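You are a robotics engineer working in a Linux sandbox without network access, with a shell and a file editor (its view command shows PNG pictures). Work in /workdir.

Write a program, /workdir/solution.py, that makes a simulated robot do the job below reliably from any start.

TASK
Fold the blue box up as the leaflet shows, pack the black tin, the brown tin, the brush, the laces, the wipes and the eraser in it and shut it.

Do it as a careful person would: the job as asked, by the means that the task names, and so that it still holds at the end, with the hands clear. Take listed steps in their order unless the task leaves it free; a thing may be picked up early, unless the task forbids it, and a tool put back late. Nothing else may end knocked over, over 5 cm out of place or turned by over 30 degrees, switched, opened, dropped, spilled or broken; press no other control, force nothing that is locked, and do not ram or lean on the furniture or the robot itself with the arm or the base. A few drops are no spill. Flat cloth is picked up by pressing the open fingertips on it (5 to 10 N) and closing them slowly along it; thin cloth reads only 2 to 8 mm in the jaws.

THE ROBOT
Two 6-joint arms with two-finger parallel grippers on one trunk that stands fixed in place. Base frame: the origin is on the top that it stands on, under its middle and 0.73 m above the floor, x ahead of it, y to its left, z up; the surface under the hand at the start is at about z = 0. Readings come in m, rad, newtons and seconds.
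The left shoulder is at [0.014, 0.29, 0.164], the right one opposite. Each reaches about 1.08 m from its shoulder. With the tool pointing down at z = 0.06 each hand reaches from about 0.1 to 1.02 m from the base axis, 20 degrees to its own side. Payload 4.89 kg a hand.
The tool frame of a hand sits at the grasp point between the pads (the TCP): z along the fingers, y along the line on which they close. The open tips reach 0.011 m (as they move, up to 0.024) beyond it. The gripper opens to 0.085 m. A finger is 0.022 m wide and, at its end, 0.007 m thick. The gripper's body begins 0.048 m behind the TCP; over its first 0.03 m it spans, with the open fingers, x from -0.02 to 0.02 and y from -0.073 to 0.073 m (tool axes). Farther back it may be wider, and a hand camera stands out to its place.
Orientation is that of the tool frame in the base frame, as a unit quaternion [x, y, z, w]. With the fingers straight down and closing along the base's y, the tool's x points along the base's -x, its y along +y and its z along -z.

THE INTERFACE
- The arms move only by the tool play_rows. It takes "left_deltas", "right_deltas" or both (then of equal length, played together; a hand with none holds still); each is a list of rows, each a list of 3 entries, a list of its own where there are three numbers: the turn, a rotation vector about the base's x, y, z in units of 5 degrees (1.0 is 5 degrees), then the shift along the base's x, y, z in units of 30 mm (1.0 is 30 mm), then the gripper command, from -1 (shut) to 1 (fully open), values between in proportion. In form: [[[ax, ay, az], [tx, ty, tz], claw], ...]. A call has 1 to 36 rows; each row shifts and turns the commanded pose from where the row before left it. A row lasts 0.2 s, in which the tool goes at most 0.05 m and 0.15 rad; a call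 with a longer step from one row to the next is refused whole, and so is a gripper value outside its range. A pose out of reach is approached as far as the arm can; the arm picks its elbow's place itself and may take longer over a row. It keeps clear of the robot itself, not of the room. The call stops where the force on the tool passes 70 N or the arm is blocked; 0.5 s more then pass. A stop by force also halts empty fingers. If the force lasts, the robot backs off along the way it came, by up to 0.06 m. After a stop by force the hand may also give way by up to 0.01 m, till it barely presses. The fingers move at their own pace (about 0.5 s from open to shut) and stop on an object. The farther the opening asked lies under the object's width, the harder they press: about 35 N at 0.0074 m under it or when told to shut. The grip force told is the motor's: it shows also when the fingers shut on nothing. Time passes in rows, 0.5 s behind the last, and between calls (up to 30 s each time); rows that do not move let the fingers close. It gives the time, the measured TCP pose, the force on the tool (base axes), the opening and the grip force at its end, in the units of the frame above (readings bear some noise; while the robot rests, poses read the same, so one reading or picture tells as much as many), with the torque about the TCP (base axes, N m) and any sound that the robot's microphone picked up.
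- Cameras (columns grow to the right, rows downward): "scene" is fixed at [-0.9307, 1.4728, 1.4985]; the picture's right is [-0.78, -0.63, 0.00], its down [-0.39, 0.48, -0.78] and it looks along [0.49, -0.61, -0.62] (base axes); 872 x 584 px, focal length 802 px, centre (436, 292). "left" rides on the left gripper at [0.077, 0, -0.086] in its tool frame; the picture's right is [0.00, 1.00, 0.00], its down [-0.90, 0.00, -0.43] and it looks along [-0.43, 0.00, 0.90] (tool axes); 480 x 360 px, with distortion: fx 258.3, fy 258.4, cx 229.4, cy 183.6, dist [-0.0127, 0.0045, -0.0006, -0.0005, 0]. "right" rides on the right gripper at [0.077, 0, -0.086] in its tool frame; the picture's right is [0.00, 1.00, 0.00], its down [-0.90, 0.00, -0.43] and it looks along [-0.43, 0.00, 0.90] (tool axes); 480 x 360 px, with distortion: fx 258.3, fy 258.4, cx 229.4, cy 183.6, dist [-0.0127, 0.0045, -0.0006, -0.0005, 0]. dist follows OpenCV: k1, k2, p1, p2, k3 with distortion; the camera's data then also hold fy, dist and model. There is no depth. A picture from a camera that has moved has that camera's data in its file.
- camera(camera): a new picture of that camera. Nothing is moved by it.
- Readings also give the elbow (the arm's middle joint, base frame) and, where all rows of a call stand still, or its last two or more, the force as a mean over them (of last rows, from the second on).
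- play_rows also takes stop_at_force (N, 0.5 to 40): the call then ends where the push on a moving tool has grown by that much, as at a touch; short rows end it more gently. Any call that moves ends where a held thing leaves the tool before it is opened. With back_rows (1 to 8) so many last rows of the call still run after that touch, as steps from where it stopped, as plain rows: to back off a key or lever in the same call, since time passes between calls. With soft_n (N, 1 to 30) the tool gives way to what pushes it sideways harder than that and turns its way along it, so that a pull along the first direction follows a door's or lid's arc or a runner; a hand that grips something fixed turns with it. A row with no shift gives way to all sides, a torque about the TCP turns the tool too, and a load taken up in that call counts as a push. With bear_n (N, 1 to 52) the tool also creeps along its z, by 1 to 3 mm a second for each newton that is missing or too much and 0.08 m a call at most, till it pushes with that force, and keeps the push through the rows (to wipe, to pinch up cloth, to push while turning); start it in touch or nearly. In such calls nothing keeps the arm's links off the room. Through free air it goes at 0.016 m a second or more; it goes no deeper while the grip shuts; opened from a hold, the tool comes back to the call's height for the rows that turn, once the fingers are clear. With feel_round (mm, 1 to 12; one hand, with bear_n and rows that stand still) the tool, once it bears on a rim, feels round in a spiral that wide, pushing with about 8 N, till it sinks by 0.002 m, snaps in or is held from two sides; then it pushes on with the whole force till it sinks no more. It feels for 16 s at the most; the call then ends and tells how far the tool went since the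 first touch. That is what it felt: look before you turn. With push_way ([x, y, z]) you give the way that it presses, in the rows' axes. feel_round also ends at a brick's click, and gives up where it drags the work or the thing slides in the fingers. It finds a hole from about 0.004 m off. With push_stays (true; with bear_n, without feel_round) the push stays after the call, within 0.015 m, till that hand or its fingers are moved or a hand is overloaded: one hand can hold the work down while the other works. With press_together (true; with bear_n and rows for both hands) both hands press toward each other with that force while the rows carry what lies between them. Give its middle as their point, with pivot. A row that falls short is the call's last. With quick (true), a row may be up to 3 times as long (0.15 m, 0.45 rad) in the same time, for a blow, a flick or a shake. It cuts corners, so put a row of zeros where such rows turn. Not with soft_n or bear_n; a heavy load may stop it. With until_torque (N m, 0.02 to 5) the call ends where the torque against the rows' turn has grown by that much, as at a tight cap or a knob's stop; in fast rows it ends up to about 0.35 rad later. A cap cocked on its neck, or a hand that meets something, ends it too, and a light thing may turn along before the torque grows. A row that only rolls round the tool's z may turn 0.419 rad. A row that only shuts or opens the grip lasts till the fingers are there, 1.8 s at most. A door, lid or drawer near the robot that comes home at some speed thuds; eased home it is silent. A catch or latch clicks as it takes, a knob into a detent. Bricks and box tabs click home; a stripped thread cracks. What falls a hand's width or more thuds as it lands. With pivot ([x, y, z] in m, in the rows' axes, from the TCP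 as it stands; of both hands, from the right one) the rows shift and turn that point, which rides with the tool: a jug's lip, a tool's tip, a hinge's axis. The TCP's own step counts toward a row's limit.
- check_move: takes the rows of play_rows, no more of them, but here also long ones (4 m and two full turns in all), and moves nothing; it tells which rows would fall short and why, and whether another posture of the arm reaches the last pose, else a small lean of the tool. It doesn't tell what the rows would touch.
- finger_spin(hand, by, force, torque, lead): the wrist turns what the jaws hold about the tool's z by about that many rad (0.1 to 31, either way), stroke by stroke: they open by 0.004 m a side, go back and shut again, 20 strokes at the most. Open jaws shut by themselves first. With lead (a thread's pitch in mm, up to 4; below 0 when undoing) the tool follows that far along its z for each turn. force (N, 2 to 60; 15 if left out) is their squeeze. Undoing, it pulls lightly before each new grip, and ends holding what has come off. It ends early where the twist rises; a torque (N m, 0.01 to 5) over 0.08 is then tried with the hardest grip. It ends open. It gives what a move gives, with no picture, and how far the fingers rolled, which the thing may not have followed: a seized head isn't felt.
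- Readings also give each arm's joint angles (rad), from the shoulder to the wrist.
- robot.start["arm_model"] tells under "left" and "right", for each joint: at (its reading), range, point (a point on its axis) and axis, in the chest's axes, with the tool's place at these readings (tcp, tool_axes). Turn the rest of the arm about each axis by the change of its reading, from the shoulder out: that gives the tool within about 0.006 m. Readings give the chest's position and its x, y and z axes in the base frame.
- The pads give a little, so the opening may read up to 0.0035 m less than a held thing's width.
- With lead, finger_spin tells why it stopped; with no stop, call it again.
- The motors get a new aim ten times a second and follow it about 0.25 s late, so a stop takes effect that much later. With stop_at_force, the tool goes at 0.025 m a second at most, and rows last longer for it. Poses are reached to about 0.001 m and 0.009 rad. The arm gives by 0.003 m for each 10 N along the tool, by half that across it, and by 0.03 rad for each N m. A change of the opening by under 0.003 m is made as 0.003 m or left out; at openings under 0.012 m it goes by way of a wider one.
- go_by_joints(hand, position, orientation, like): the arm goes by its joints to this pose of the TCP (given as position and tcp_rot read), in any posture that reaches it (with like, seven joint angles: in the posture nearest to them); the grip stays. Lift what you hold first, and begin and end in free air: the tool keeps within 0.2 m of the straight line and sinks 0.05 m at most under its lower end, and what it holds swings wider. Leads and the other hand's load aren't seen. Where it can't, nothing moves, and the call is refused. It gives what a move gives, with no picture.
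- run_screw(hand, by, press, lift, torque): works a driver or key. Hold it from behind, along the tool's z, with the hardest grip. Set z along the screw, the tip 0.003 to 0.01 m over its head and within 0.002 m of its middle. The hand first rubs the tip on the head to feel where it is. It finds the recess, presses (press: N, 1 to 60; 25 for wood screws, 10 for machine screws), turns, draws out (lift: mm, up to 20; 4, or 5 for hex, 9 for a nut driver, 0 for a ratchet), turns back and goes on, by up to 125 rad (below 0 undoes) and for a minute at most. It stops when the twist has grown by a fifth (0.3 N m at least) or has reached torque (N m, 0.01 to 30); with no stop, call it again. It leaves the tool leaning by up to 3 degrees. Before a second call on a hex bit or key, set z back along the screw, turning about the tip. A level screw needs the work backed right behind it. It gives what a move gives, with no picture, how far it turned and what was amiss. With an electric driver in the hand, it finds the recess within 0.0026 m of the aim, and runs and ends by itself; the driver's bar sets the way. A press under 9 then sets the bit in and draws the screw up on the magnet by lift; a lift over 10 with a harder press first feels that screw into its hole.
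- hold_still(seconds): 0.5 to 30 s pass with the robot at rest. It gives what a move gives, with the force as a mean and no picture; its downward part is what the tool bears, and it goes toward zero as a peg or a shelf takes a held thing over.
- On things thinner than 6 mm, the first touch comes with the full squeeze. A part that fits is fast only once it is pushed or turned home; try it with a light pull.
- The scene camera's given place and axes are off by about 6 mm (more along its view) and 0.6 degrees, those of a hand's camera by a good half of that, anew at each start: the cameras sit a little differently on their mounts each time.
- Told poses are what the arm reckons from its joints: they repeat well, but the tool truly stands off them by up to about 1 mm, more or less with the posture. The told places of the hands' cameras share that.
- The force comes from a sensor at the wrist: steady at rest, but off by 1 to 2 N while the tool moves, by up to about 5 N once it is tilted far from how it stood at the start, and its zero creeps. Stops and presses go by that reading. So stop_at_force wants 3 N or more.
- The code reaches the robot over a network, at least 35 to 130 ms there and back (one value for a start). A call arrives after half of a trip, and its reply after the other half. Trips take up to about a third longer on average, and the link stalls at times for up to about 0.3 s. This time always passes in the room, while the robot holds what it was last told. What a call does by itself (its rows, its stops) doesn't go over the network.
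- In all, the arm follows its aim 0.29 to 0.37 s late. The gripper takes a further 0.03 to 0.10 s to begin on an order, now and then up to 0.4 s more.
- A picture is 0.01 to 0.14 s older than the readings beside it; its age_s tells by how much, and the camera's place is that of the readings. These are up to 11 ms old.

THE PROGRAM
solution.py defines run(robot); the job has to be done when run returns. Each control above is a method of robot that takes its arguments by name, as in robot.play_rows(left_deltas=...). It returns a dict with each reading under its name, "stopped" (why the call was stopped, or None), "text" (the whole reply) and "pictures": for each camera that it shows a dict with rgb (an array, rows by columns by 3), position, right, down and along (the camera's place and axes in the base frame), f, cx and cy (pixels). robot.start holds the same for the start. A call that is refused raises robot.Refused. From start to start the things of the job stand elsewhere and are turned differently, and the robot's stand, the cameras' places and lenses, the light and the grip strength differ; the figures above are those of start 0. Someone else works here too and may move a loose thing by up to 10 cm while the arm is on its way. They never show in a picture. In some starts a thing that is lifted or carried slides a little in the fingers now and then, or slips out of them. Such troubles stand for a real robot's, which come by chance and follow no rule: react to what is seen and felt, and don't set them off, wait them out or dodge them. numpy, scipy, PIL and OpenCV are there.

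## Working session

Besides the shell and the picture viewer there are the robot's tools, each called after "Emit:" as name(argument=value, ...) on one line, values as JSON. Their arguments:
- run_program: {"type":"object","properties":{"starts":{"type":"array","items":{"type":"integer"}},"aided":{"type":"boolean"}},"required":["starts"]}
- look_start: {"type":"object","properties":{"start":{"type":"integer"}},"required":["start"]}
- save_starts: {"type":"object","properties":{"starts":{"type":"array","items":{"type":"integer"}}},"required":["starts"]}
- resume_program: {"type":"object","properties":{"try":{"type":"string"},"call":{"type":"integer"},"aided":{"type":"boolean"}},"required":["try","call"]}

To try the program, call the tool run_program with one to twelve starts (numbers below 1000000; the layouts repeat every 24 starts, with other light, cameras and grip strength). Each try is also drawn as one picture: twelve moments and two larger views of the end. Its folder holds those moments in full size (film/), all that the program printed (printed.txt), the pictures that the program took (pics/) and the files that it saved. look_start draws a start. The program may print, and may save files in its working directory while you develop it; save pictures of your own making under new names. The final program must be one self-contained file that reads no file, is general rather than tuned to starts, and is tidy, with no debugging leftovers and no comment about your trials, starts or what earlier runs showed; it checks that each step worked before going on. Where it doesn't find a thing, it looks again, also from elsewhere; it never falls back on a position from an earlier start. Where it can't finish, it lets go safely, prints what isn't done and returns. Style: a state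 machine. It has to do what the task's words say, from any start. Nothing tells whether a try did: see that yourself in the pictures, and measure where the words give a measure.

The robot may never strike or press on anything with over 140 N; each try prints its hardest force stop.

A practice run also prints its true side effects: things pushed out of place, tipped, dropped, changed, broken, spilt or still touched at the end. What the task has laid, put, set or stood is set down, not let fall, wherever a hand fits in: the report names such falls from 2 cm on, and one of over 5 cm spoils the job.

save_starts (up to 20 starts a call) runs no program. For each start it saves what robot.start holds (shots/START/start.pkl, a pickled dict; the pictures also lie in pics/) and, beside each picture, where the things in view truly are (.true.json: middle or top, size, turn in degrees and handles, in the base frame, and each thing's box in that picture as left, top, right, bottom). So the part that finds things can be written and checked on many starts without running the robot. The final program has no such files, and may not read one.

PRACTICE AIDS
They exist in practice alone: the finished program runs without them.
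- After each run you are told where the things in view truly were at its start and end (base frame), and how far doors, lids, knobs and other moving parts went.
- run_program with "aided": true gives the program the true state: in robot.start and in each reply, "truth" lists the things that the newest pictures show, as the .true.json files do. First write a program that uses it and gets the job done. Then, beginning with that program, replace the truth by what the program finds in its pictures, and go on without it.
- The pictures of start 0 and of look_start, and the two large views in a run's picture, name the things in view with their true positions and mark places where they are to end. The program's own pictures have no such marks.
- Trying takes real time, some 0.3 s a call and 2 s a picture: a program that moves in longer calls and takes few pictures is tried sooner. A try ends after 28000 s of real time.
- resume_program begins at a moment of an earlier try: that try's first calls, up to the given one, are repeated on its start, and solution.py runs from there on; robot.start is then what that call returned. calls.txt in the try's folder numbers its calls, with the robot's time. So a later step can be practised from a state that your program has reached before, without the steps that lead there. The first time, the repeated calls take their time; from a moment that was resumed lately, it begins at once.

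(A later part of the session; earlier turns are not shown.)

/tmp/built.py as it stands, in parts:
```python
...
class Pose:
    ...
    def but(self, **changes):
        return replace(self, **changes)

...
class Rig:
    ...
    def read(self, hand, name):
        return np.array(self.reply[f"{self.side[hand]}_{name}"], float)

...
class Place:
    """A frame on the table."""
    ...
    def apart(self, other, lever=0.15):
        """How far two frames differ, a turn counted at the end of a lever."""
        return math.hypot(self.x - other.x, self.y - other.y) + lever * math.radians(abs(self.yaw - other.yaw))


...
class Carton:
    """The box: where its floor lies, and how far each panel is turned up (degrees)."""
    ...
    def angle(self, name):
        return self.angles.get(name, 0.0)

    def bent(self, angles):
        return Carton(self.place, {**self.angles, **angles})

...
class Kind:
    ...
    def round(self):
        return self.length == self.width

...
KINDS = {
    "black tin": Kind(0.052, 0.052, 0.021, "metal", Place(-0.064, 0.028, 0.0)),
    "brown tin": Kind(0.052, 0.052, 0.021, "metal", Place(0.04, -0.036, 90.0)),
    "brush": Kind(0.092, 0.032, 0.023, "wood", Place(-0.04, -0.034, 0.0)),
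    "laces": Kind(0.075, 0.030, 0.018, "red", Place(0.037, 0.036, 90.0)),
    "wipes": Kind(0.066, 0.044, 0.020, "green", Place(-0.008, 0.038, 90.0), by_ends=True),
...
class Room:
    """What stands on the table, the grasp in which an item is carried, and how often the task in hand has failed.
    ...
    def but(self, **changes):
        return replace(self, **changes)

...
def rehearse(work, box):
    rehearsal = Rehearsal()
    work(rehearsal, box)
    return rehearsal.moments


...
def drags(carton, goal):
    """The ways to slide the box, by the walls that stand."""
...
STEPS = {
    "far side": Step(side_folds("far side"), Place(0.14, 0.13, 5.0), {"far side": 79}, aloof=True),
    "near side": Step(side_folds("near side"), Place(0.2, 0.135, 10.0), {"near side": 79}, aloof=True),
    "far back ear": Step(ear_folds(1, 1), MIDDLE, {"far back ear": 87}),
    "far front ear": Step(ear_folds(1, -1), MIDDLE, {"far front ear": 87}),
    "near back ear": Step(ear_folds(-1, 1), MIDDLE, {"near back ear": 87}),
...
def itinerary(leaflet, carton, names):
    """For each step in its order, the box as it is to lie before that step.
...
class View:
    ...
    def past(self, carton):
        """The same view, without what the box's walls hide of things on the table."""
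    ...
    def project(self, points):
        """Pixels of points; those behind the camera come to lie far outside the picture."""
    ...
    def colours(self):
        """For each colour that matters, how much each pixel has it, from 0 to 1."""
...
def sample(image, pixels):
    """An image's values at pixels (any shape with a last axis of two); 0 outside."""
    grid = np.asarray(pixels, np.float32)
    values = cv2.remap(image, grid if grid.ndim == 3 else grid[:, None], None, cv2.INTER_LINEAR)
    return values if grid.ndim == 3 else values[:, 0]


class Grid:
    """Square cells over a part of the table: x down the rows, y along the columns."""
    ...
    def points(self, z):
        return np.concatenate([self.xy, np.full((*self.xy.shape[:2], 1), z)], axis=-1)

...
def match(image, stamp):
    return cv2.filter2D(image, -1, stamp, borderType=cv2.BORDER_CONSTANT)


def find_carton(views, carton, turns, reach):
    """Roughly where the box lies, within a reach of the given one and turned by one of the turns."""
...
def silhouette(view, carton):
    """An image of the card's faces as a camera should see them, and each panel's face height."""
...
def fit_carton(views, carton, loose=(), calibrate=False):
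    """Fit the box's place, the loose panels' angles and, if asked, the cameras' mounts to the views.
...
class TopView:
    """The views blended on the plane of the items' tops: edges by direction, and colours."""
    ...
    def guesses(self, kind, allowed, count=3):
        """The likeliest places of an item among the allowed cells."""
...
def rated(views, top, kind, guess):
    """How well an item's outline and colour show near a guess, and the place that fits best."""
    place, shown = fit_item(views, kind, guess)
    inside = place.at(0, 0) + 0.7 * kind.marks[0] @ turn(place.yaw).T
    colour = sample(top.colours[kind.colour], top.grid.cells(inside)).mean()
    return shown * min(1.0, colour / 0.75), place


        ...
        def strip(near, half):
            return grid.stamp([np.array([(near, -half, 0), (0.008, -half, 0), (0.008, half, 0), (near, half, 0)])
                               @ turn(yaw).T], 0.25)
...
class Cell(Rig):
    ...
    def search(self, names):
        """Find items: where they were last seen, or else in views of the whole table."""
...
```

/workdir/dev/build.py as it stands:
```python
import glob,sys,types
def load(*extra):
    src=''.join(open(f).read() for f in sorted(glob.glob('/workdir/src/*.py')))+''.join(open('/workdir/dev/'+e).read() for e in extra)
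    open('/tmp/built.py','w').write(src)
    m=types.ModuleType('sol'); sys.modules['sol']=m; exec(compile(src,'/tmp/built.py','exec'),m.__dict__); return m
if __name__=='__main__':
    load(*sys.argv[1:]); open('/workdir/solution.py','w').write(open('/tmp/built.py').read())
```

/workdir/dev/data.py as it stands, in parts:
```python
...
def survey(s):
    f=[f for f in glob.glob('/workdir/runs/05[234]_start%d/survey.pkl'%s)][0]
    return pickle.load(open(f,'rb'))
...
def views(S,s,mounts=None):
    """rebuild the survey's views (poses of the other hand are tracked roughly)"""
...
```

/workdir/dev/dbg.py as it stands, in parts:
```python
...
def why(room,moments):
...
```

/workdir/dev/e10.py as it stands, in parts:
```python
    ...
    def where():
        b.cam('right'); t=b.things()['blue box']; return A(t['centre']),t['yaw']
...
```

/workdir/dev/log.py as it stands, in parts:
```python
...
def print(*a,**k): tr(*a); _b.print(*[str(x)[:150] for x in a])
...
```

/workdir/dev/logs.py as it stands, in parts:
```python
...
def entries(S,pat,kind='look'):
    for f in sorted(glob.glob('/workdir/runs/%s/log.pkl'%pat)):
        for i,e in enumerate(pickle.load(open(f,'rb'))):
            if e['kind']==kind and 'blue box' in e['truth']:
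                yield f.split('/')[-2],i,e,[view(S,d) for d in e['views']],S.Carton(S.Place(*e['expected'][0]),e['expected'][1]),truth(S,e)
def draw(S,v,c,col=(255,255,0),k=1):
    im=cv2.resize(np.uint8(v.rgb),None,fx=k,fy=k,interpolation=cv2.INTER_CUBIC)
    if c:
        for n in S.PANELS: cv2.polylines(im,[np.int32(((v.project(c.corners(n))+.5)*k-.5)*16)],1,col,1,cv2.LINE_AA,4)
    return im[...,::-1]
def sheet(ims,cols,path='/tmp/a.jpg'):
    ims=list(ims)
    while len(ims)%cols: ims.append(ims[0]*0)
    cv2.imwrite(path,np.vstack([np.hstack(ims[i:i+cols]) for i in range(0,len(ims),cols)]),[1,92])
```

View /tmp/a.jpg

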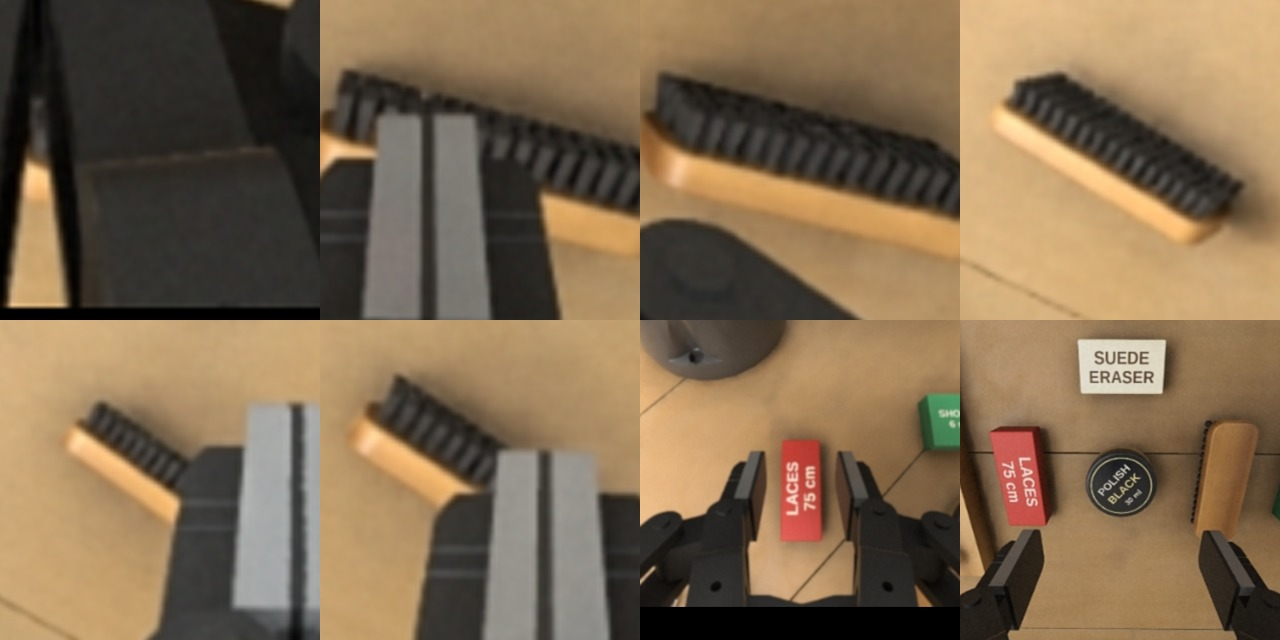

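```bash
cd /workdir && cat > /tmp/w2.py <<'E'
import sys; sys.path.insert(0,'/workdir/dev')
import build,logs,pickle,numpy as np,cv2
S=build.load('dbg.py')
ims=[]
for pat,k in (('070_start19','miss laces'),('070_start3','miss black tin')):
  for run,i,e,vs,exp,tr in logs.entries(S,pat,k):
    v=vs[0]; im=logs.draw(S,v,None).copy(); im[...,0]=np.where(v.clear>.5,im[...,0],255); w=v.past(exp); im[...,2]=np.where(w.clear<v.clear,255,im[...,2]); ims.append(im)
import glob
from data import survey
for s in (3,15):
    out,T=survey(s)
    print(type(out),out.keys() if isinstance(out,dict) else len(out))
logs.sheet(ims,2)
E
python /tmp/w2.py; cat dev/data.py; python - <<'E'
import json,glob
for s in range(24):
    o={}
    for f in glob.glob('/workdir/shots/%d/pics/*.true.json'%s):
        d=json.load(open(f)); d=d if isinstance(d,list) else d.get('things',d)
        for t in d:
            if not t['name'].startswith('blue') and t['name'] not in('black tin','brown tin','brush','laces','wipes','eraser'): o[t['name']+str(round(t['centre'][1],1))]=t['centre'][:2]
    print(s,o)
E
```

```text
<class 'list'> 14
<class 'list'> 14
import glob,pickle,numpy as np
def survey(s):
    f=[f for f in glob.glob('/workdir/runs/05[234]_start%d/survey.pkl'%s)][0]
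    return pickle.load(open(f,'rb'))
class R:
    def __init__(s,T):
        s.T=T; s.mirror=np.diag([1,-1. if T['blue box']['centre'][1]<0 else 1,1])
def views(S,s,mounts=None):
    """rebuild the survey's views (poses of the other hand are tracked roughly)"""
    from scipy.spatial.transform import Rotation
    out,T=survey(s); r=R(T); m=r.mirror
    mounts=mounts or {h:np.zeros(6) for h in 'AB'}
    def pose(o,hand):
        ax=m@Rotation.from_quat(o['rot']).as_matrix()@m; back=-ax[:,2]; lv=np.hypot(*back[:2])
        lean=np.array([back[0],back[1],0])*np.degrees(np.arctan2(lv,back[2]))/max(lv,1e-9)
        fl=S.Pose((0,0,0),0,lean).axes.T@ax
        p=S.Pose((0,0,0),-np.degrees(np.arctan2(fl[1,0],fl[0,0])),lean,min(.085,o['width']))
        return p.but(point=m@o['pos']+ax@p.lever)
    hand=lambda o:'A' if (o['side']=='left')==(m[1,1]>0) else 'B'
    aim={hand(o):pose(o,hand(o)) for o in out[:2]}; vs=[]
    for i,o in enumerate(out):
        h=hand(o); aim[h]=pose(o,h)
        if i==6: aim['A']=S.Pose((.33,.42,.32),-45)
        v=S.View(o['pic'],m,h,mounts[h],S.robot_balls(aim,h)); v.tag={'first tin':'black tin','second tin':'brown tin'}.get(o['tag'],o['tag']); vs.append(v)
    return vs,r,mounts
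0 {'leaflet0.2': [0.596, 0.155], 'finished boot-0.4': [0.637, -0.36]}
1 {}
2 {'finished boot-0.5': [0.637, -0.46], 'leaflet0.2': [0.447, 0.245]}
3 {'leaflet0.3': [0.462, 0.26], 'finished boot-0.4': [0.637, -0.36], 'leaflet-0.8': [0.644, -0.78]}
4 {'leaflet0.4': [0.451, 0.359], 'finished boot-0.4': [0.637, -0.36]}
5 {'finished boot-0.5': [0.637, -0.46], 'leaflet0.2': [0.539, 0.161]}
6 {'leaflet0.3': [0.434, 0.273], 'leaflet-0.9': [0.644, -0.88]}
7 {'leaflet0.3': [0.481, 0.305], 'finished boot-0.4': [0.637, -0.36]}
8 {'leaflet0.2': [0.523, 0.189], 'leaflet-0.9': [0.644, -0.88]}
9 {'finished boot-0.4': [0.637, -0.36], 'leaflet0.3': [0.502, 0.264], 'leaflet-0.8': [0.644, -0.78]}
10 {'leaflet0.2': [0.493, 0.163], 'finished boot-0.4': [0.637, -0.36]}
11 {'leaflet0.1': [0.579, 0.094], 'finished boot-0.5': [0.637, -0.46]}
12 {'leaflet0.2': [0.573, 0.177], 'finished boot-0.4': [0.637, -0.41]}
13 {'leaflet0.2': [0.508, 0.243], 'finished boot-0.4': [0.637, -0.36]}
14 {'leaflet0.4': [0.452, 0.366], 'finished boot-0.4': [0.637, -0.36]}
15 {'leaflet0.3': [0.467, 0.27], 'finished boot-0.4': [0.637, -0.36]}
16 {'leaflet0.2': [0.478, 0.176], 'finished boot-0.5': [0.637, -0.46], 'leaflet-0.9': [0.644, -0.88]}
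17 {'leaflet0.1': [0.56, 0.1], 'leaflet-0.9': [0.644, -0.88]}
18 {'leaflet-0.0': [0.599, -0.01], 'finished boot-0.5': [0.637, -0.51]}
19 {'leaflet0.2': [0.494, 0.213], 'leaflet-0.8': [0.594, -0.83]}
20 {'leaflet0.2': [0.549, 0.205], 'finished boot-0.4': [0.637, -0.41]}
21 {}
22 {'leaflet0.2': [0.458, 0.163], 'finished boot-0.5': [0.637, -0.46]}
23 {'leaflet0.2': [0.548, 0.172], 'finished boot-0.4': [0.637, -0.36]}
```

View /tmp/a.jpg

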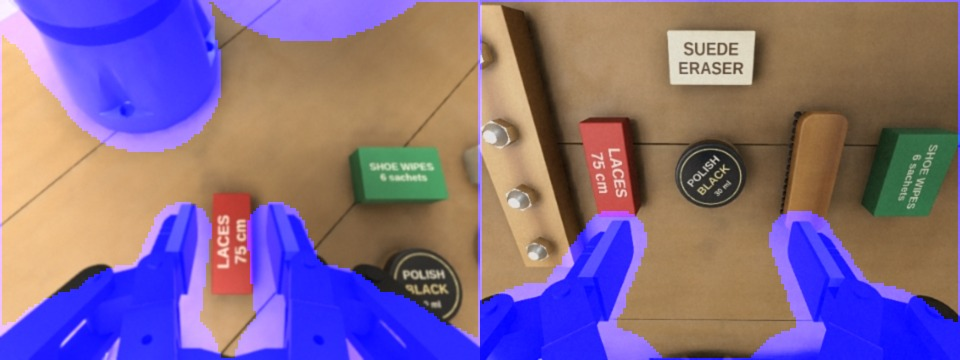

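```bash
cd /workdir && cat > /tmp/w3.py <<'E'
import sys; sys.path.insert(0,'/workdir/dev')
import build,logs,pickle,numpy as np,cv2,data
S=build.load('dbg.py')
for run,i,e,vs,exp,tr in logs.entries(S,'070_start3','miss black tin'):
    v=vs[0]; k=S.KINDS['black tin']; mid=np.array([.365,-.405])
    grid=S.Grid(mid-.08,mid+.08,.0025); top=S.TopView([v.past(exp)],grid); within=(np.abs(grid.xy-mid)<.03).all(-1)
    for g in top.guesses(k,within): print(g,S.rated([v],top,k,g))
    print(S.rated([v],top,k,S.Place(.366,-.405,0)),e['items'],v.position)
M=pickle.load(open('dev/mounts.pkl','rb'))
ims=[]
for s in (3,4,19,20,1,21):
    vs,r,m=data.views(S,s,M[s] if isinstance(M[s],dict) else None)
    grid=S.Grid((-.15,-.75),(.65,-.25),.00125); acc=0;n=0
    for v in vs[:8]:
        px=v.project(grid.points(0.0)); c=S.sample(v.clear,px)[...,None]/np.sum((grid.points(0)-v.position)[...,:2]**2+.002,-1,keepdims=True)**3; acc=acc+S.sample(v.rgb,px)*c; n=n+c
    im=np.uint8(acc/np.maximum(n,1e-9))[...,::-1].copy()
    for y in np.arange(-.7,-.26,.05):
        c=int((y+.75)/.00125); cv2.line(im,(c,0),(c,640),(0,255,255) if abs(y+.5)<.01 else (90,90,90),1)
    for x in np.arange(-.1,.65,.1):
        c=int((x+.15)/.00125); cv2.line(im,(0,c),(400,c),(90,90,90),1); cv2.putText(im,'%.1f'%x,(2,c-2),0,.4,(0,0,255))
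    ims.append(cv2.resize(im,None,fx=.7,fy=.7,interpolation=cv2.INTER_AREA))
logs.sheet(ims,3)
E
python /tmp/w3.py
```

```text
Place(x=np.float64(0.37000000000000005), y=np.float64(-0.4075), yaw=0) (0.9004196524620056, Place(x=np.float64(0.36560000000000004), y=np.float64(-0.40449999999999997), yaw=np.float64(0.0)))
Place(x=np.float64(0.36000000000000004), y=np.float64(-0.4075), yaw=0) (0.1283850222826004, Place(x=np.float64(0.35630000000000006), y=np.float64(-0.40669999999999995), yaw=np.float64(0.0)))
Place(x=np.float64(0.36500000000000005), y=np.float64(-0.39999999999999997), yaw=0) (0.9083194136619568, Place(x=np.float64(0.3653), y=np.float64(-0.4044), yaw=np.float64(0.0)))
(0.9105775356292725, Place(x=np.float64(0.3653), y=np.float64(-0.40430000000000005), yaw=np.float64(0.0))) {'brown tin': (np.float64(0.04310000000000054), np.float64(-0.2242000000000066), np.float64(0.0)), 'black tin': (np.float64(0.3653000000000005), np.float64(-0.4046999999999994), 0.0), 'brush': (np.float64(0.3648000000000005), np.float64(-0.32999999999999957), np.float64(-0.5999999999999943)), 'laces': (np.float64(0.3636000000000004), np.float64(-0.47930000000000883), np.float64(180.6)), 'wipes': (np.float64(0.36530000000000057), np.float64(-0.2546999999999994), np.float64(0.0)), 'eraser': (np.float64(0.2875000000000003), np.float64(-0.40489999999999965), np.float64(270.0))} [ 0.2885 -0.4042  0.1903]
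```

View /tmp/a.jpg

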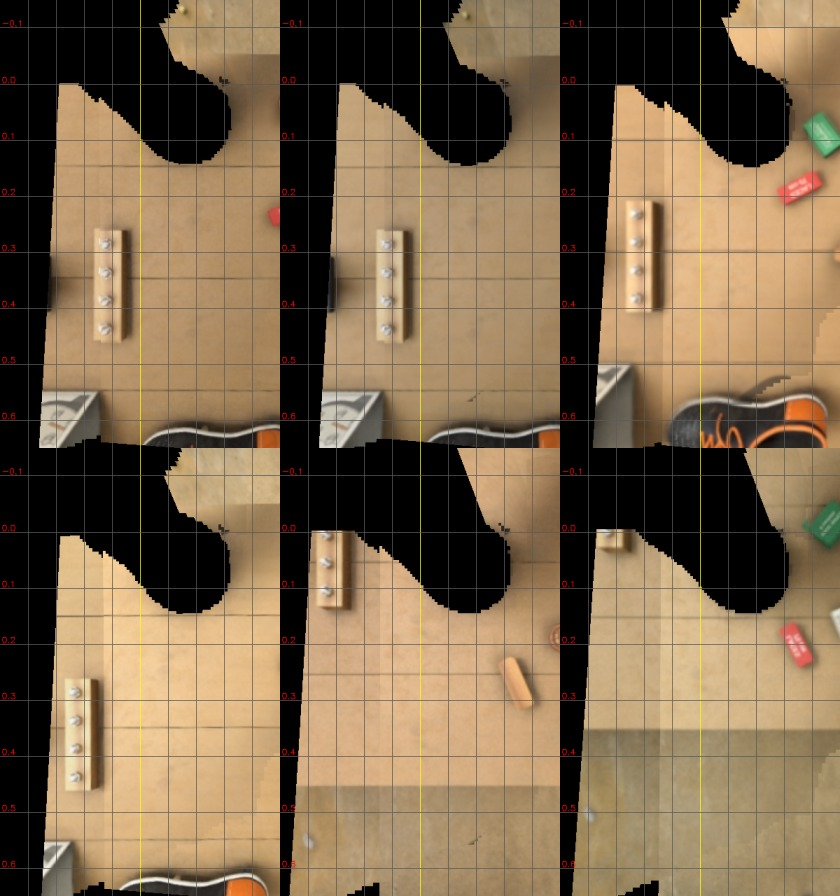

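```bash
cd /workdir
python - <<'E'
import re,glob,numpy as np
Z=[];out=[]
for f in sorted(glob.glob('runs/070*/trace.txt')):
    L=open(f).read().split('\n'); sub=''
    for i,l in enumerate(L):
        m=re.match(r'\[\d+ t\d+\] fold (.*)',l)
        if m: sub=m.group(1)
        m=re.search(r'prise \d+ .*?([AB])\((\S+) (\S+) -1.5 y(\S+) l3 w0\) d\((\S+) (\S+) (\S+)\) F\((\S+) (\S+) (\S+)\)',l)
        if m:
            z=float(m.group(7))-1.5; Z.append((z,float(m.group(10))))
            def H(l): 
                m=re.search(r'[AB]\*\(\S+ \S+ -9.0 y(\S+) l(\S+) w60\) d\((\S+) (\S+) (\S+)\) F\((\S+) (\S+) (\S+)\)',l); return m and np.array([float(x) for x in m.groups()])
            def P(l):
                m=re.search(r'[AB]\*?\(\S+ \S+ \S+ y\S+ l[03] w0\) d\((\S+) (\S+) (\S+)\) F\((\S+) (\S+) (\S+)\)',l); return m and np.array([float(x) for x in m.groups()])
            seq=[x for x in L[i:i+9] if re.search('prise|fold_pane',x)]
            h=[H(x) for x in seq]; p=[P(x) for x in seq]
            s=' '.join('%.1f'%np.hypot(*(a[2:4]-h[0][2:4])) if a is not None and h[0] is not None else '-' for a in h[1:])
            q=' '.join('%.0f'%np.hypot(*a[3:5]) if a is not None else '-' for a in p[1:])
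            an=re.findall(r' (?:[LR][SW]|IW|FLAP):(\d+)',' '.join(seq))
            out.append('%-10s %-7s z%.1f N%s | slide %s | F %s | %s'%(sub,f[9:16].strip('/t'),z,h[0] is not None and h[0][7],s,q,' '.join(an)))
print('\n'.join(sorted(out))); Z=np.array(Z); print(Z.mean(0),Z.std(0),Z.min(0),Z.max(0))
E
```

```text
far side   start1  z-0.4 N34.0 | slide 0.0 0.2 0.3 0.3 0.3 0.3 0.3 0.2 | F 13 12 12 1 4 3 3 0 | 1 37 16 77 134 79
far side   start10 z-0.3 N38.0 | slide 0.9 1.6 1.8 1.8 1.8 1.8 1.8 1.8 | F 16 15 14 1 4 4 - 1 | 2 37 16 77 134 79
far side   start12 z-0.1 N36.0 | slide 0.1 0.5 0.7 0.7 0.8 0.8 0.8 0.8 | F 14 14 14 0 5 3 3 0 | 2 38 16 78 134 79
far side   start15 z0.5 N41.0 | slide 0.1 0.2 0.3 0.4 0.4 0.4 0.5 0.5 | F 16 15 15 1 4 5 4 0 | 1 37 16 78 134 79
far side   start18 z-0.1 N33.0 | slide 0.6 1.1 1.2 1.1 1.1 1.1 1.1 1.1 | F 18 18 18 0 4 5 4 1 | 37 16 78 135 80
far side   start19 z-0.2 N36.0 | slide 0.7 0.9 1.1 1.1 1.1 1.1 1.1 1.1 | F 14 14 13 1 5 3 - 0 | 1 37 16 77 134 79
far side   start3  z0.2 N40.0 | slide 0.0 0.2 0.4 0.4 0.4 0.4 0.4 0.4 | F 19 19 19 0 5 7 6 1 | 38 16 78 135 136 80
far side   start4  z0.4 N35.0 | slide 0.4 1.1 1.3 1.3 1.3 1.3 1.3 1.3 | F 13 14 14 0 4 4 3 1 | 2 37 16 77 134 79
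far side   start6  z-0.6 N37.0 | slide 0.1 0.8 0.9 0.9 0.9 0.9 0.9 0.9 | F 18 16 16 0 4 4 4 0 | 2 38 17 78 134 79
far wing   start10 z-0.3 N35.0 | slide 0.8 1.2 1.2 1.2 1.2 1.2 1.1 1.1 | F 18 16 16 1 4 3 - 1 | 2 37 16 77 158 94
far wing   start15 z0.5 N41.0 | slide 0.3 1.0 1.1 1.1 1.1 1.1 1.1 1.1 | F 16 16 16 1 5 4 - 1 | 2 36 15 76 157 94
far wing   start18 z-0.7 N38.0 | slide 0.1 0.8 0.8 0.9 0.9 0.9 1.0 1.0 | F 11 14 13 1 4 2 - 0 | 1 35 15 74 153 92
far wing   start19 z-0.3 N35.0 | slide 0.3 0.8 0.8 0.8 0.8 0.8 0.8 0.8 | F 13 16 15 1 5 3 - 1 | 2 36 16 76 156 93
far wing   start3  z0.4 N39.0 | slide 0.3 0.6 0.6 0.6 0.6 0.6 0.7 0.7 | F 14 15 14 1 4 3 - 1 | 2 36 16 76 158 158 94
far wing   start4  z0.4 N34.0 | slide 0.8 0.9 1.0 1.0 1.0 1.0 1.0 1.0 | F 16 15 14 0 4 3 - 0 | 1 36 15 77 156 157 93
far wing   start6  z-0.8 N37.0 | slide 1.0 1.5 1.5 1.5 1.5 1.5 1.6 1.6 | F 13 14 14 0 5 3 - 0 | 2 36 16 76 154 156 93
flap       start10 z-0.1 N31.0 | slide 0.1 0.6 0.6 0.6 0.6 0.5 0.4 0.4 | F 17 19 19 1 4 4 - 0 | 35 15 76 99 58
flap       start15 z0.3 N33.0 | slide 0.1 0.9 0.9 0.9 0.9 0.8 0.7 0.6 | F 19 21 21 1 4 5 4 1 | 35 15 77 99 58
flap       start18 z-0.2 N31.0 | slide 0.3 0.5 0.8 0.8 0.7 0.7 0.6 0.6 | F 18 20 19 0 4 4 - 0 | 35 14 77 98 99 57
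flap       start19 z0.0 N30.0 | slide 0.6 1.0 1.1 1.0 1.0 0.9 0.8 0.6 | F 20 21 21 1 4 4 4 1 | 37 16 77 99 58
flap       start3  z-0.3 N32.0 | slide 0.2 0.7 0.8 0.8 0.7 0.7 0.6 0.5 | F 21 22 22 0 4 4 - 0 | 36 16 78 100 58
flap       start4  z0.1 N28.0 | slide 0.0 0.3 0.4 0.4 1.2 1.2 1.1 1.1 | F 8 14 14 0 3 4 - 1 | 33 13 73 95 55
flap       start6  z0.1 N28.0 | slide 0.5 0.8 0.8 0.8 0.8 0.7 0.6 0.6 | F 16 20 20 1 6 5 4 1 | 34 14 76 98 57
inner wall start10 z-0.2 N35.0 | slide 0.4 1.0 1.2 1.2 1.3 1.3 1.3 1.3 | F 14 13 13 0 4 4 - 1 | 35 15 65 94 95 55
inner wall start15 z0.4 N40.0 | slide 0.1 0.6 0.6 0.6 0.7 0.7 0.7 0.7 | F 16 13 12 1 3 2 - 1 | 42 44 19 69 99 58
inner wall start18 z-0.5 N36.0 | slide 0.1 0.8 0.8 0.9 0.9 0.8 0.8 0.7 | F 19 16 15 0 3 4 - 0 | 42 44 20 66 98 99 57
inner wall start19 z-0.1 N40.0 | slide 0.0 0.0 0.0 0.2 0.3 0.3 0.4 0.4 | F 17 14 14 1 5 5 4 1 | 40 42 18 65 96 97 56
inner wall start3  z0.1 N35.0 | slide 0.3 0.3 0.4 0.3 0.3 0.3 0.2 0.2 | F 21 15 14 1 4 5 4 1 | 42 44 20 64 97 98 57
inner wall start3  z0.2 N5.0 | slide  | F  | 
inner wall start4  z0.3 N32.0 | slide 0.2 1.1 1.2 1.0 1.0 1.0 0.9 0.8 | F 23 16 16 0 4 6 5 0 | 44 46 21 64 98 100 58
inner wall start6  z-0.7 N33.0 | slide 0.1 0.4 0.4 0.4 0.4 0.4 0.4 0.4 | F 18 14 7 0 4 4 - 0 | 43 45 21 68 98 57
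near side  start1  z-0.2 N32.0 | slide 2.0 3.6 3.9 3.9 5.1 | F 12 16 16 0 1 | 32 13
near side  start1  z0.0 N31.0 | slide 0.1 0.2 0.3 0.4 0.4 0.4 0.6 0.7 | F 1 0 - 1 1 1 - 1 | 
near side  start10 z-0.1 N31.0 | slide 1.7 3.3 3.6 3.6 5.4 5.4 5.2 5.2 | F 11 16 14 0 5 3 3 0 | 33 13 71 129 130 76
near side  start12 z-0.1 N31.0 | slide 0.1 0.1 0.2 0.4 0.4 0.4 0.6 0.6 | F 0 0 - 0 0 1 - 0 | 
near side  start12 z0.0 N28.0 | slide 1.5 2.8 3.0 3.0 3.5 | F 12 15 15 0 1 | 33 13
near side  start15 z0.2 N33.0 | slide 0.3 0.4 0.6 0.6 1.4 1.4 1.5 1.5 | F 8 4 - 1 4 1 - 1 | 43 20 75 132 78
near side  start15 z0.2 N34.0 | slide 1.7 2.8 3.1 3.2 - | F 9 12 11 1 1 | 34 13
near side  start18 z-0.4 N36.0 | slide 0.4 2.2 2.5 2.5 2.5 2.5 2.4 2.4 | F 17 19 18 1 4 2 3 0 | 34 14 76 134 79
near side  start19 z0.0 N30.0 | slide 2.8 4.6 4.8 4.8 5.3 5.2 5.1 5.1 | F 12 14 13 1 4 2 - 1 | 34 14 74 132 78
near side  start3  z-0.2 N30.0 | slide 2.2 3.8 4.1 4.1 5.1 5.1 4.9 4.8 | F 10 15 14 0 0 0 - 0 | 32 13
near side  start3  z-0.3 N33.0 | slide 1.1 1.3 1.4 1.4 1.7 1.7 2.0 2.0 | F 9 5 4 0 4 2 1 0 | 42 20 75 133 78
near side  start4  z0.0 N30.0 | slide 2.6 4.0 4.1 4.1 4.8 4.8 4.7 4.6 | F 13 16 16 1 4 4 - 1 | 34 14 74 132 78
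near side  start6  z-0.2 N28.0 | slide 1.5 3.2 3.3 3.4 5.9 4.9 4.7 4.6 | F 11 14 14 1 22 2 3 1 | 33 13 61 128 75
near wing  start10 z0.1 N27.0 | slide 2.3 3.4 3.5 3.5 5.3 5.3 5.1 5.0 | F 12 14 14 1 20 2 0 1 | 33 14 65 152 154 91
near wing  start15 z0.2 N33.0 | slide 2.2 3.7 3.9 3.9 5.7 5.7 5.5 5.5 | F 11 13 12 0 19 0 0 1 | 33 13 64 153 92
near wing  start18 z0.0 N29.0 | slide 3.4 4.3 4.4 4.4 5.3 5.3 5.3 5.2 | F 13 16 15 0 4 2 - 0 | 34 14 73 155 93
near wing  start19 z-0.1 N5.0 | slide  | F  | 
near wing  start19 z0.1 N29.0 | slide 2.6 3.7 3.8 3.8 5.7 5.7 5.6 5.5 | F 11 13 12 0 19 1 - 1 | 33 13 65 152 154 91
near wing  start3  z-0.1 N32.0 | slide 2.3 3.7 3.8 3.8 5.6 5.6 5.4 5.3 | F 12 15 14 0 19 1 1 0 | 32 13 65 154 92
near wing  start4  z0.0 N30.0 | slide 3.7 4.3 4.3 4.3 5.1 5.1 5.0 5.0 | F 13 14 14 1 4 1 - 1 | 33 14 72 155 92
near wing  start6  z0.0 N29.0 | slide 2.4 4.0 4.0 4.0 6.1 6.1 5.9 5.9 | F 11 14 14 1 6 2 1 1 | 32 13 70 152 90
[-0.05576923  5.26923077] [0.30154312 3.0071414 ] [-0.8 -1. ] [ 0.5 21. ]
```

```bash
cd /workdir && cat > /tmp/w4.py <<'E'
import sys; sys.path.insert(0,'/workdir/dev')
import build,pickle,numpy as np
S=build.load('dbg.py')
def load(run,n=-1):
    D=pickle.load(open('/workdir/runs/%s/saved.pkl'%run,'rb')); d=D[list(D)[n]] if n<0 else D[n]
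    return d,S.Room(d['leaflet'] and S.Place(*d['leaflet']),S.Carton(S.Place(*d['carton'][0]),d['carton'][1]),{n:S.Place(*p) for n,p in d['items'].items()})
if __name__=='__main__':
  for run in ('070_start12','070_start1'):
    d,room=load(run); print(room.carton,room.leaflet)
    c=S.itinerary(room.leaflet,room.carton,d['left']); goal=c[d['left'][0]].place; print(goal)
    for w in S.drags(room.carton,goal): print(w.keywords['hand'],w.keywords['hold'].keywords,S.why(room.but(carton=None),S.rehearse(w,room.carton.place)))
E
python /tmp/w4.py; grep -n "slide\|look" runs/070_start12/trace.txt | cut -c1-150 | head -20
```

```text
Carton(place=Place(x=0.1442298350618145, y=0.22133950042502554, yaw=9.870928285929892), angles={'far side': np.float64(59.14307218474801), 'near side': np.float64(60.69714471919234)}) Place(x=np.float64(0.48100000000000076), y=np.float64(0.15600000000000053), yaw=16)
Place(x=0.23500000000000001, y=0.0, yaw=12.0)
B {'sx': -1, 'y': 0.0, 'flip': 0} (-0.0248, 'B', 'robot37', 5, 10)
A {'sx': -1, 'y': 0.0, 'flip': 0} (-0.0128, 'A', 'robot9', 7, 10)
B {'sx': -1, 'y': 0.0, 'flip': 180} (-0.0248, 'B', 'robot37', 5, 10)
A {'sx': -1, 'y': 0.0, 'flip': 180} (-0.0128, 'A', 'robot16', 7, 10)
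B {'sx': -1, 'y': 0.045, 'flip': 0} (-0.0437, 'B', 'robot36', 5, 10)
A {'sx': -1, 'y': 0.045, 'flip': 0} (-0.0305, 'A', 'guard', 2, 10)
B {'sx': -1, 'y': 0.045, 'flip': 180} (-0.0437, 'B', 'robot36', 5, 10)
A {'sx': -1, 'y': 0.045, 'flip': 180} (-0.023, 'A', 'robot16', 6, 10)
B {'sx': -1, 'y': -0.045, 'flip': 0} (-0.0426, 'B', 'robot36', 4, 10)
A {'sx': -1, 'y': -0.045, 'flip': 0} (-0.023, 'A', 'robot9', 5, 10)
B {'sx': -1, 'y': -0.045, 'flip': 180} (-0.0426, 'B', 'robot36', 4, 10)
A {'sx': -1, 'y': -0.045, 'flip': 180} (-0.023, 'A', 'robot16', 5, 10)
Carton(place=Place(x=0.22611272045245565, y=0.12342995113654297, yaw=-7.7444484150132675), angles={'far side': np.float64(59.66602183994102), 'near side': np.float64(60.47610045839622)}) Place(x=np.float64(-0.09799999999999975), y=np.float64(0.07500000000000046), yaw=187)
Place(x=0.2, y=0.03, yaw=8.0)
B {'sx': -1, 'y': 0.0, 'flip': 0} (-0.023, 'B', 'robot16', 6, 10)
A {'sx': -1, 'y': 0.0, 'flip': 0} (-0.023, 'A', 'robot9', 6, 10)
B {'sx': -1, 'y': 0.0, 'flip': 180} (-0.023, 'B', 'robot9', 6, 10)
A {'sx': -1, 'y': 0.0, 'flip': 180} (-0.023, 'A', 'robot16', 6, 10)
B {'sx': -1, 'y': 0.045, 'flip': 0} (-0.0375, 'B', 'robot37', 8, 10)
A {'sx': -1, 'y': 0.045, 'flip': 0} (-0.0016, 'A', 'guard', 2, 10)
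B {'sx': -1, 'y': 0.045, 'flip': 180} (-0.0375, 'B', 'robot37', 8, 10)
A {'sx': -1, 'y': 0.045, 'flip': 180} (-0.0016, 'A', 'guard', 2, 10)
B {'sx': -1, 'y': -0.045, 'flip': 0} (-0.0299, 'B', 'robot36', 0, 10)
A {'sx': -1, 'y': -0.045, 'flip': 0} (-0.0255, 'A', 'robot37', 8, 10)
B {'sx': -1, 'y': -0.045, 'flip': 180} (-0.0299, 'B', 'robot36', 0, 10)
A {'sx': -1, 'y': -0.045, 'flip': 180} (-0.0255, 'A', 'robot37', 8, 10)
103:    look 151,221,9.6 share 1.00 err(-0.8 -0.6 -0.4) | 10.0 0 RS:78.9
130:    look 147,221,9.2 share 0.73 err(-10.6 -3.2 -0.8) | 10.0 0 LS:13.3 RS:78.7
136:    look 151,220,9.0 share 0.78 err(-7.0 -4.1 -1.0) | 10.0 0 LS:13.3 RS:78.7
173:    look 144,222,9.8 share 0.75 err(-14.8 -1.9 -0.2) | 10.0 0 LS:13.3 RS:78.7
175:[222 t432] slide far back ear
176:slide (far back ear): the hands have no room
183:    look 144,221,9.9 share 0.72 err(-14.8 -2.8 -0.1) | 10.0 0 LS:13.3 RS:78.7
209:[265 t516] slide far back ear
210:slide (far back ear): the hands have no room
218:    look 144,221,9.9 share 0.71 err(-14.7 -2.6 -0.1) | 10.0 0 LS:13.3 RS:78.7
232:[295 t552] slide far back ear
233:slide (far back ear): the hands have no room
240:    look 144,222,9.9 share 0.72 err(-14.8 -2.4 -0.1) | 10.0 0 LS:13.3 RS:78.7
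254:[324 t615] slide far back ear
255:slide (far back ear): the hands have no room
262:    look 144,221,10.0 share 0.72 err(-14.6 -2.7 -0.0) | 10.0 0 LS:13.3 RS:78.7
276:[353 t676] slide far back ear
277:slide (far back ear): the hands have no room
284:    look 144,221,9.9 share 0.71 err(-14.8 -2.7 -0.1) | 10.0 0 LS:13.3 RS:78.7
298:[382 t738] slide far back ear
```

```bash
cd /workdir && cat > /tmp/w5.py <<'E'
import sys,time; sys.path.insert(0,'/workdir/dev')
import build,logs,pickle,numpy as np,cv2
from functools import partial
S=build.load('dbg.py')
def mismatch(views,c): return sum((v.clear*np.abs(S.silhouette(v,c)[0]-v.colours['blue'])).sum() for v in views)
def loose(c): return [n for n in('far side','near side') if c.angle(n)>60]
seen=set()
for pat in ('070_start1','070_start12','070_start3','070_start15','070_start6'):
  for run,i,e,vs,exp,tr in logs.entries(S,pat):
    sub=e['subject']
    if sub not in S.STEPS or not S.STEPS[sub].angles: continue
    panel=next(iter(S.STEPS[sub].angles)); key=(run,sub,round(tr.angle(panel)/5),round(exp.angle(panel)/5))
    if key in seen or exp.angle(panel)<40: continue
    seen.add(key)
    if 'side' in sub: exp=exp.bent({n:79 for n in loose(exp)})
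    t=time.time(); o=[]
    for a in (exp.angle(panel),45,13):
        m=exp.bent({panel:a}); c,sh=S.fit_carton(vs,m,loose(m)); o.append('%3.0f: e%4.1f s%.2f m%5.0f'%(a,c.place.apart(tr.place)*1e3,sh,mismatch(vs,c)))
    t1=time.time(); c,sh=S.fit_carton(vs,S.find_carton(vs,exp,range(-60,61,4),.13),loose(exp))
    print(run[9:],'%-14s true %3.0f'%(sub,tr.angle(panel)),' | '.join(o),'| glob e%4.1f m%5.0f'%(c.place.apart(tr.place)*1e3,mismatch(vs,c)),'%.1f %.1f'%(t1-t,time.time()-t1))
E
python /tmp/w5.py
```

```text
1 far side       true  79  79: e 1.1 s1.00 m 3757 |  45: e 1.2 s0.62 m11590 |  13: e 1.2 s0.60 m12137 | glob e 1.1 m 3757 0.5 0.4
1 near side      true  12  79: e13.0 s0.72 m 6420 |  45: e 3.5 s0.82 m 4587 |  13: e 1.1 s0.99 m 3719 | glob e 1.3 m11717 0.5 0.5
1 near side      true  12  79: e14.7 s0.70 m 7041 |  45: e 5.8 s0.71 m 5901 |  13: e 1.2 s1.00 m 5094 | glob e15.0 m 6877 0.5 0.5
12 far side       true  79  79: e 2.0 s1.00 m 2420 |  45: e 2.3 s0.61 m 9842 |  13: e 2.2 s0.57 m10434 | glob e 2.0 m 2424 0.4 0.4
12 near side      true  13  79: e12.2 s0.68 m 3240 |  45: e 4.5 s0.89 m 2789 |  13: e 1.3 s1.00 m 2298 | glob e12.7 m 4200 0.3 0.3
12 near side      true  13  79: e17.3 s0.52 m 5721 |  45: e 7.3 s0.78 m 5310 |  13: e 1.3 s1.00 m 4940 | glob e18.2 m 5744 0.3 0.3
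3 far side       true  80  79: e 0.9 s0.99 m14097 |  45: e 0.8 s0.57 m22461 |  13: e 0.8 s0.56 m23712 | glob e 0.9 m14097 0.3 0.3
3 near side      true  13  79: e 1.1 s0.63 m26809 |  45: e 3.7 s0.88 m20013 |  13: e 0.9 s1.00 m19362 | glob e 9.8 m19956 0.3 0.3
3 near side      true  78  79: e 0.9 s1.00 m19947 |  45: e 1.0 s0.59 m27575 |  13: e 1.1 s0.57 m28313 | glob e 0.9 m19947 0.3 0.3
3 far back ear   true  86  87: e 2.3 s0.94 m14471 |  45: e 2.5 s0.95 m14861 |  13: e 2.5 s0.92 m15794 | glob e 2.3 m14468 0.3 0.3
3 far front ear  true  86  87: e 0.7 s0.94 m13296 |  45: e 0.5 s0.92 m13647 |  13: e 0.5 s0.90 m14302 | glob e 0.6 m13333 0.3 0.3
3 near back ear  true  88  87: e 1.5 s0.91 m14796 |  45: e 1.7 s0.90 m15218 |  13: e 1.6 s0.86 m16296 | glob e 1.3 m14827 0.3 0.3
3 near front ear true  88  87: e 1.7 s0.90 m13678 |  45: e 1.5 s0.86 m13991 |  13: e 1.5 s0.85 m14739 | glob e 1.7 m13682 0.3 0.3
3 inner wall     true  -0  56: e 1.7 s0.69 m14336 |  45: e 1.5 s0.69 m13127 |  13: e 1.6 s0.82 m11885 | glob e17.3 m14134 0.3 0.3
3 inner wall     true  57  56: e 1.9 s0.80 m11730 |  45: e 2.0 s0.64 m13597 |  13: e 2.0 s0.66 m15394 | glob e 1.9 m11687 0.3 0.3
3 front wall     true  51  50: e 2.0 s0.88 m14579 |  45: e 1.5 s0.70 m17275 |  13: e 1.4 s0.78 m20513 | glob e 2.0 m14579 0.3 0.3
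3 tabs           true  90  90: e 0.3 s0.90 m12932 |  45: e 5.7 s0.59 m21481 |  13: e 5.6 s0.48 m22715 | glob e 0.3 m12932 0.3 0.3
3 far wing       true  94  91: e 0.7 s0.92 m11547 |  45: e 0.7 s0.83 m14704 |  13: e 0.7 s0.81 m15021 | glob e 0.6 m11539 0.3 0.3
3 near wing      true  92  91: e 0.2 s0.87 m12015 |  45: e 0.2 s0.73 m14918 |  13: e 0.2 s0.74 m15351 | glob e 0.2 m12015 0.3 0.3
3 flap           true  58  58: e 1.3 s0.85 m11423 |  45: e 1.5 s0.79 m12550 |  13: e 1.5 s0.75 m13647 | glob e 1.3 m11508 0.3 0.3
3 lid            true  93  92: e 1.2 s0.95 m12836 |  45: e 2.4 s0.54 m29056 |  13: e 1.0 s0.60 m46332 | glob e 1.2 m12836 0.3 0.3
15 inner wall     true  58  56: e 2.2 s0.97 m20788 |  45: e 9.3 s0.78 m21581 |  13: e 1.4 s0.76 m24513 | glob e 2.2 m20793 0.3 0.3
15 far side       true  79  79: e 3.0 s0.97 m15336 |  45: e 2.0 s0.59 m23025 |  13: e 2.2 s0.56 m23680 | glob e 3.0 m15352 0.3 0.3
15 near side      true  14  79: e12.5 s0.59 m22104 |  45: e 5.3 s0.90 m22021 |  13: e 2.5 s0.98 m21406 | glob e 2.2 m28449 0.3 0.3
15 near side      true  14  60: e17.7 s0.46 m15471 |  45: e 7.5 s0.79 m14870 |  13: e 1.9 s0.96 m14407 | glob e17.6 m15528 0.3 0.3
15 near side      true  78  79: e 1.7 s0.98 m21729 |  45: e 1.7 s0.62 m29633 |  13: e 1.7 s0.60 m30131 | glob e 1.7 m21683 0.3 0.3
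15 far back ear   true  84  87: e 1.2 s0.84 m15353 |  45: e 1.3 s0.86 m15765 |  13: e 1.5 s0.82 m16780 | glob e 1.2 m15335 0.3 0.3
15 far front ear  true  85  87: e 1.7 s0.88 m14408 |  45: e 1.8 s0.85 m14708 |  13: e 2.0 s0.84 m15448 | glob e 1.7 m14396 0.3 0.3
15 near back ear  true  90  87: e 1.5 s0.85 m16128 |  45: e 1.5 s0.83 m16668 |  13: e 1.4 s0.80 m17691 | glob e 1.5 m16126 0.3 0.3
15 near front ear true  87  87: e 1.0 s0.76 m14568 |  45: e 0.9 s0.73 m14939 |  13: e 0.9 s0.73 m15761 | glob e 0.9 m14568 0.3 0.3
15 front wall     true  51  50: e 2.1 s0.80 m15698 |  45: e 2.2 s0.66 m18783 |  13: e 1.8 s0.70 m20853 | glob e 2.1 m15768 0.3 0.3
15 tabs           true  90  90: e 0.8 s0.86 m13922 |  45: e 5.9 s0.59 m22892 |  13: e 5.8 s0.46 m23683 | glob e 0.8 m13922 0.4 0.3
15 far wing       true  94  91: e 2.7 s0.85 m12676 |  45: e 2.6 s0.76 m15672 |  13: e 2.6 s0.76 m15975 | glob e 2.7 m12689 0.3 0.3
15 near wing      true  92  91: e 2.1 s0.84 m12712 |  45: e 2.2 s0.74 m16096 |  13: e 2.2 s0.75 m16318 | glob e 2.1 m12696 0.3 0.3
15 flap           true  58  58: e 2.4 s0.91 m10913 |  45: e 2.5 s0.80 m12040 |  13: e 2.5 s0.77 m13075 | glob e 2.3 m10915 0.3 0.3
15 lid            true  93  92: e 2.1 s0.90 m13995 |  45: e 1.8 s0.54 m32779 |  13: e 2.3 s0.62 m50850 | glob e 2.1 m13987 0.3 0.3
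6 far side       true  79  79: e 3.2 s1.00 m21147 |  45: e 3.0 s0.56 m28702 |  13: e 2.9 s0.53 m29205 | glob e 3.2 m21147 0.3 0.3
6 near side      true  75  79: e 2.3 s0.98 m20506 |  45: e 2.1 s0.60 m27376 |  13: e 2.2 s0.59 m28211 | glob e 2.3 m20506 0.3 0.3
6 far back ear   true  86  87: e 1.8 s0.94 m14705 |  45: e 2.0 s0.93 m15132 |  13: e 2.1 s0.90 m16097 | glob e 1.8 m14689 0.3 0.3
6 far front ear  true  86  87: e 2.4 s0.94 m14174 |  45: e 2.6 s0.90 m14431 |  13: e 2.7 s0.87 m15085 | glob e 2.4 m14181 0.3 0.3
6 near back ear  true  88  87: e 1.4 s0.83 m15173 |  45: e 1.3 s0.79 m15782 |  13: e 1.4 s0.79 m16866 | glob e 1.4 m15184 0.3 0.3
6 near front ear true  88  87: e 4.5 s0.88 m14115 |  45: e 4.1 s0.86 m14551 |  13: e 4.0 s0.84 m15364 | glob e 4.5 m14112 0.3 0.3
6 inner wall     true  57  56: e 4.1 s0.82 m12231 |  45: e 2.6 s0.69 m14007 |  13: e 2.6 s0.67 m15903 | glob e 4.1 m12231 0.3 0.3
6 front wall     true  51  50: e 3.6 s0.87 m15144 |  45: e 2.2 s0.72 m17940 |  13: e 3.0 s0.78 m21931 | glob e 3.6 m15142 0.3 0.3
6 tabs           true  90  90: e 3.6 s0.89 m13456 |  45: e 7.9 s0.59 m21995 |  13: e 7.6 s0.47 m23152 | glob e 3.6 m13475 0.3 0.3
6 far wing       true  93  91: e 2.9 s0.89 m13078 |  45: e 2.7 s0.76 m16178 |  13: e 2.6 s0.75 m16413 | glob e 3.1 m12965 0.3 0.3
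6 near wing      true  90  91: e 2.8 s0.94 m13172 |  45: e 2.9 s0.78 m16564 |  13: e 2.9 s0.78 m16796 | glob e 2.9 m13172 0.3 0.3
6 flap           true  57  58: e 2.4 s0.96 m10573 |  45: e 2.3 s0.84 m11774 |  13: e 2.2 s0.82 m12877 | glob e 2.4 m10616 0.3 0.3
6 lid            true  93  92: e 2.2 s0.74 m13257 |  45: e 1.6 s0.56 m29744 |  13: e 2.7 s0.61 m48542 | glob e 2.2 m13261 0.3 0.3
```

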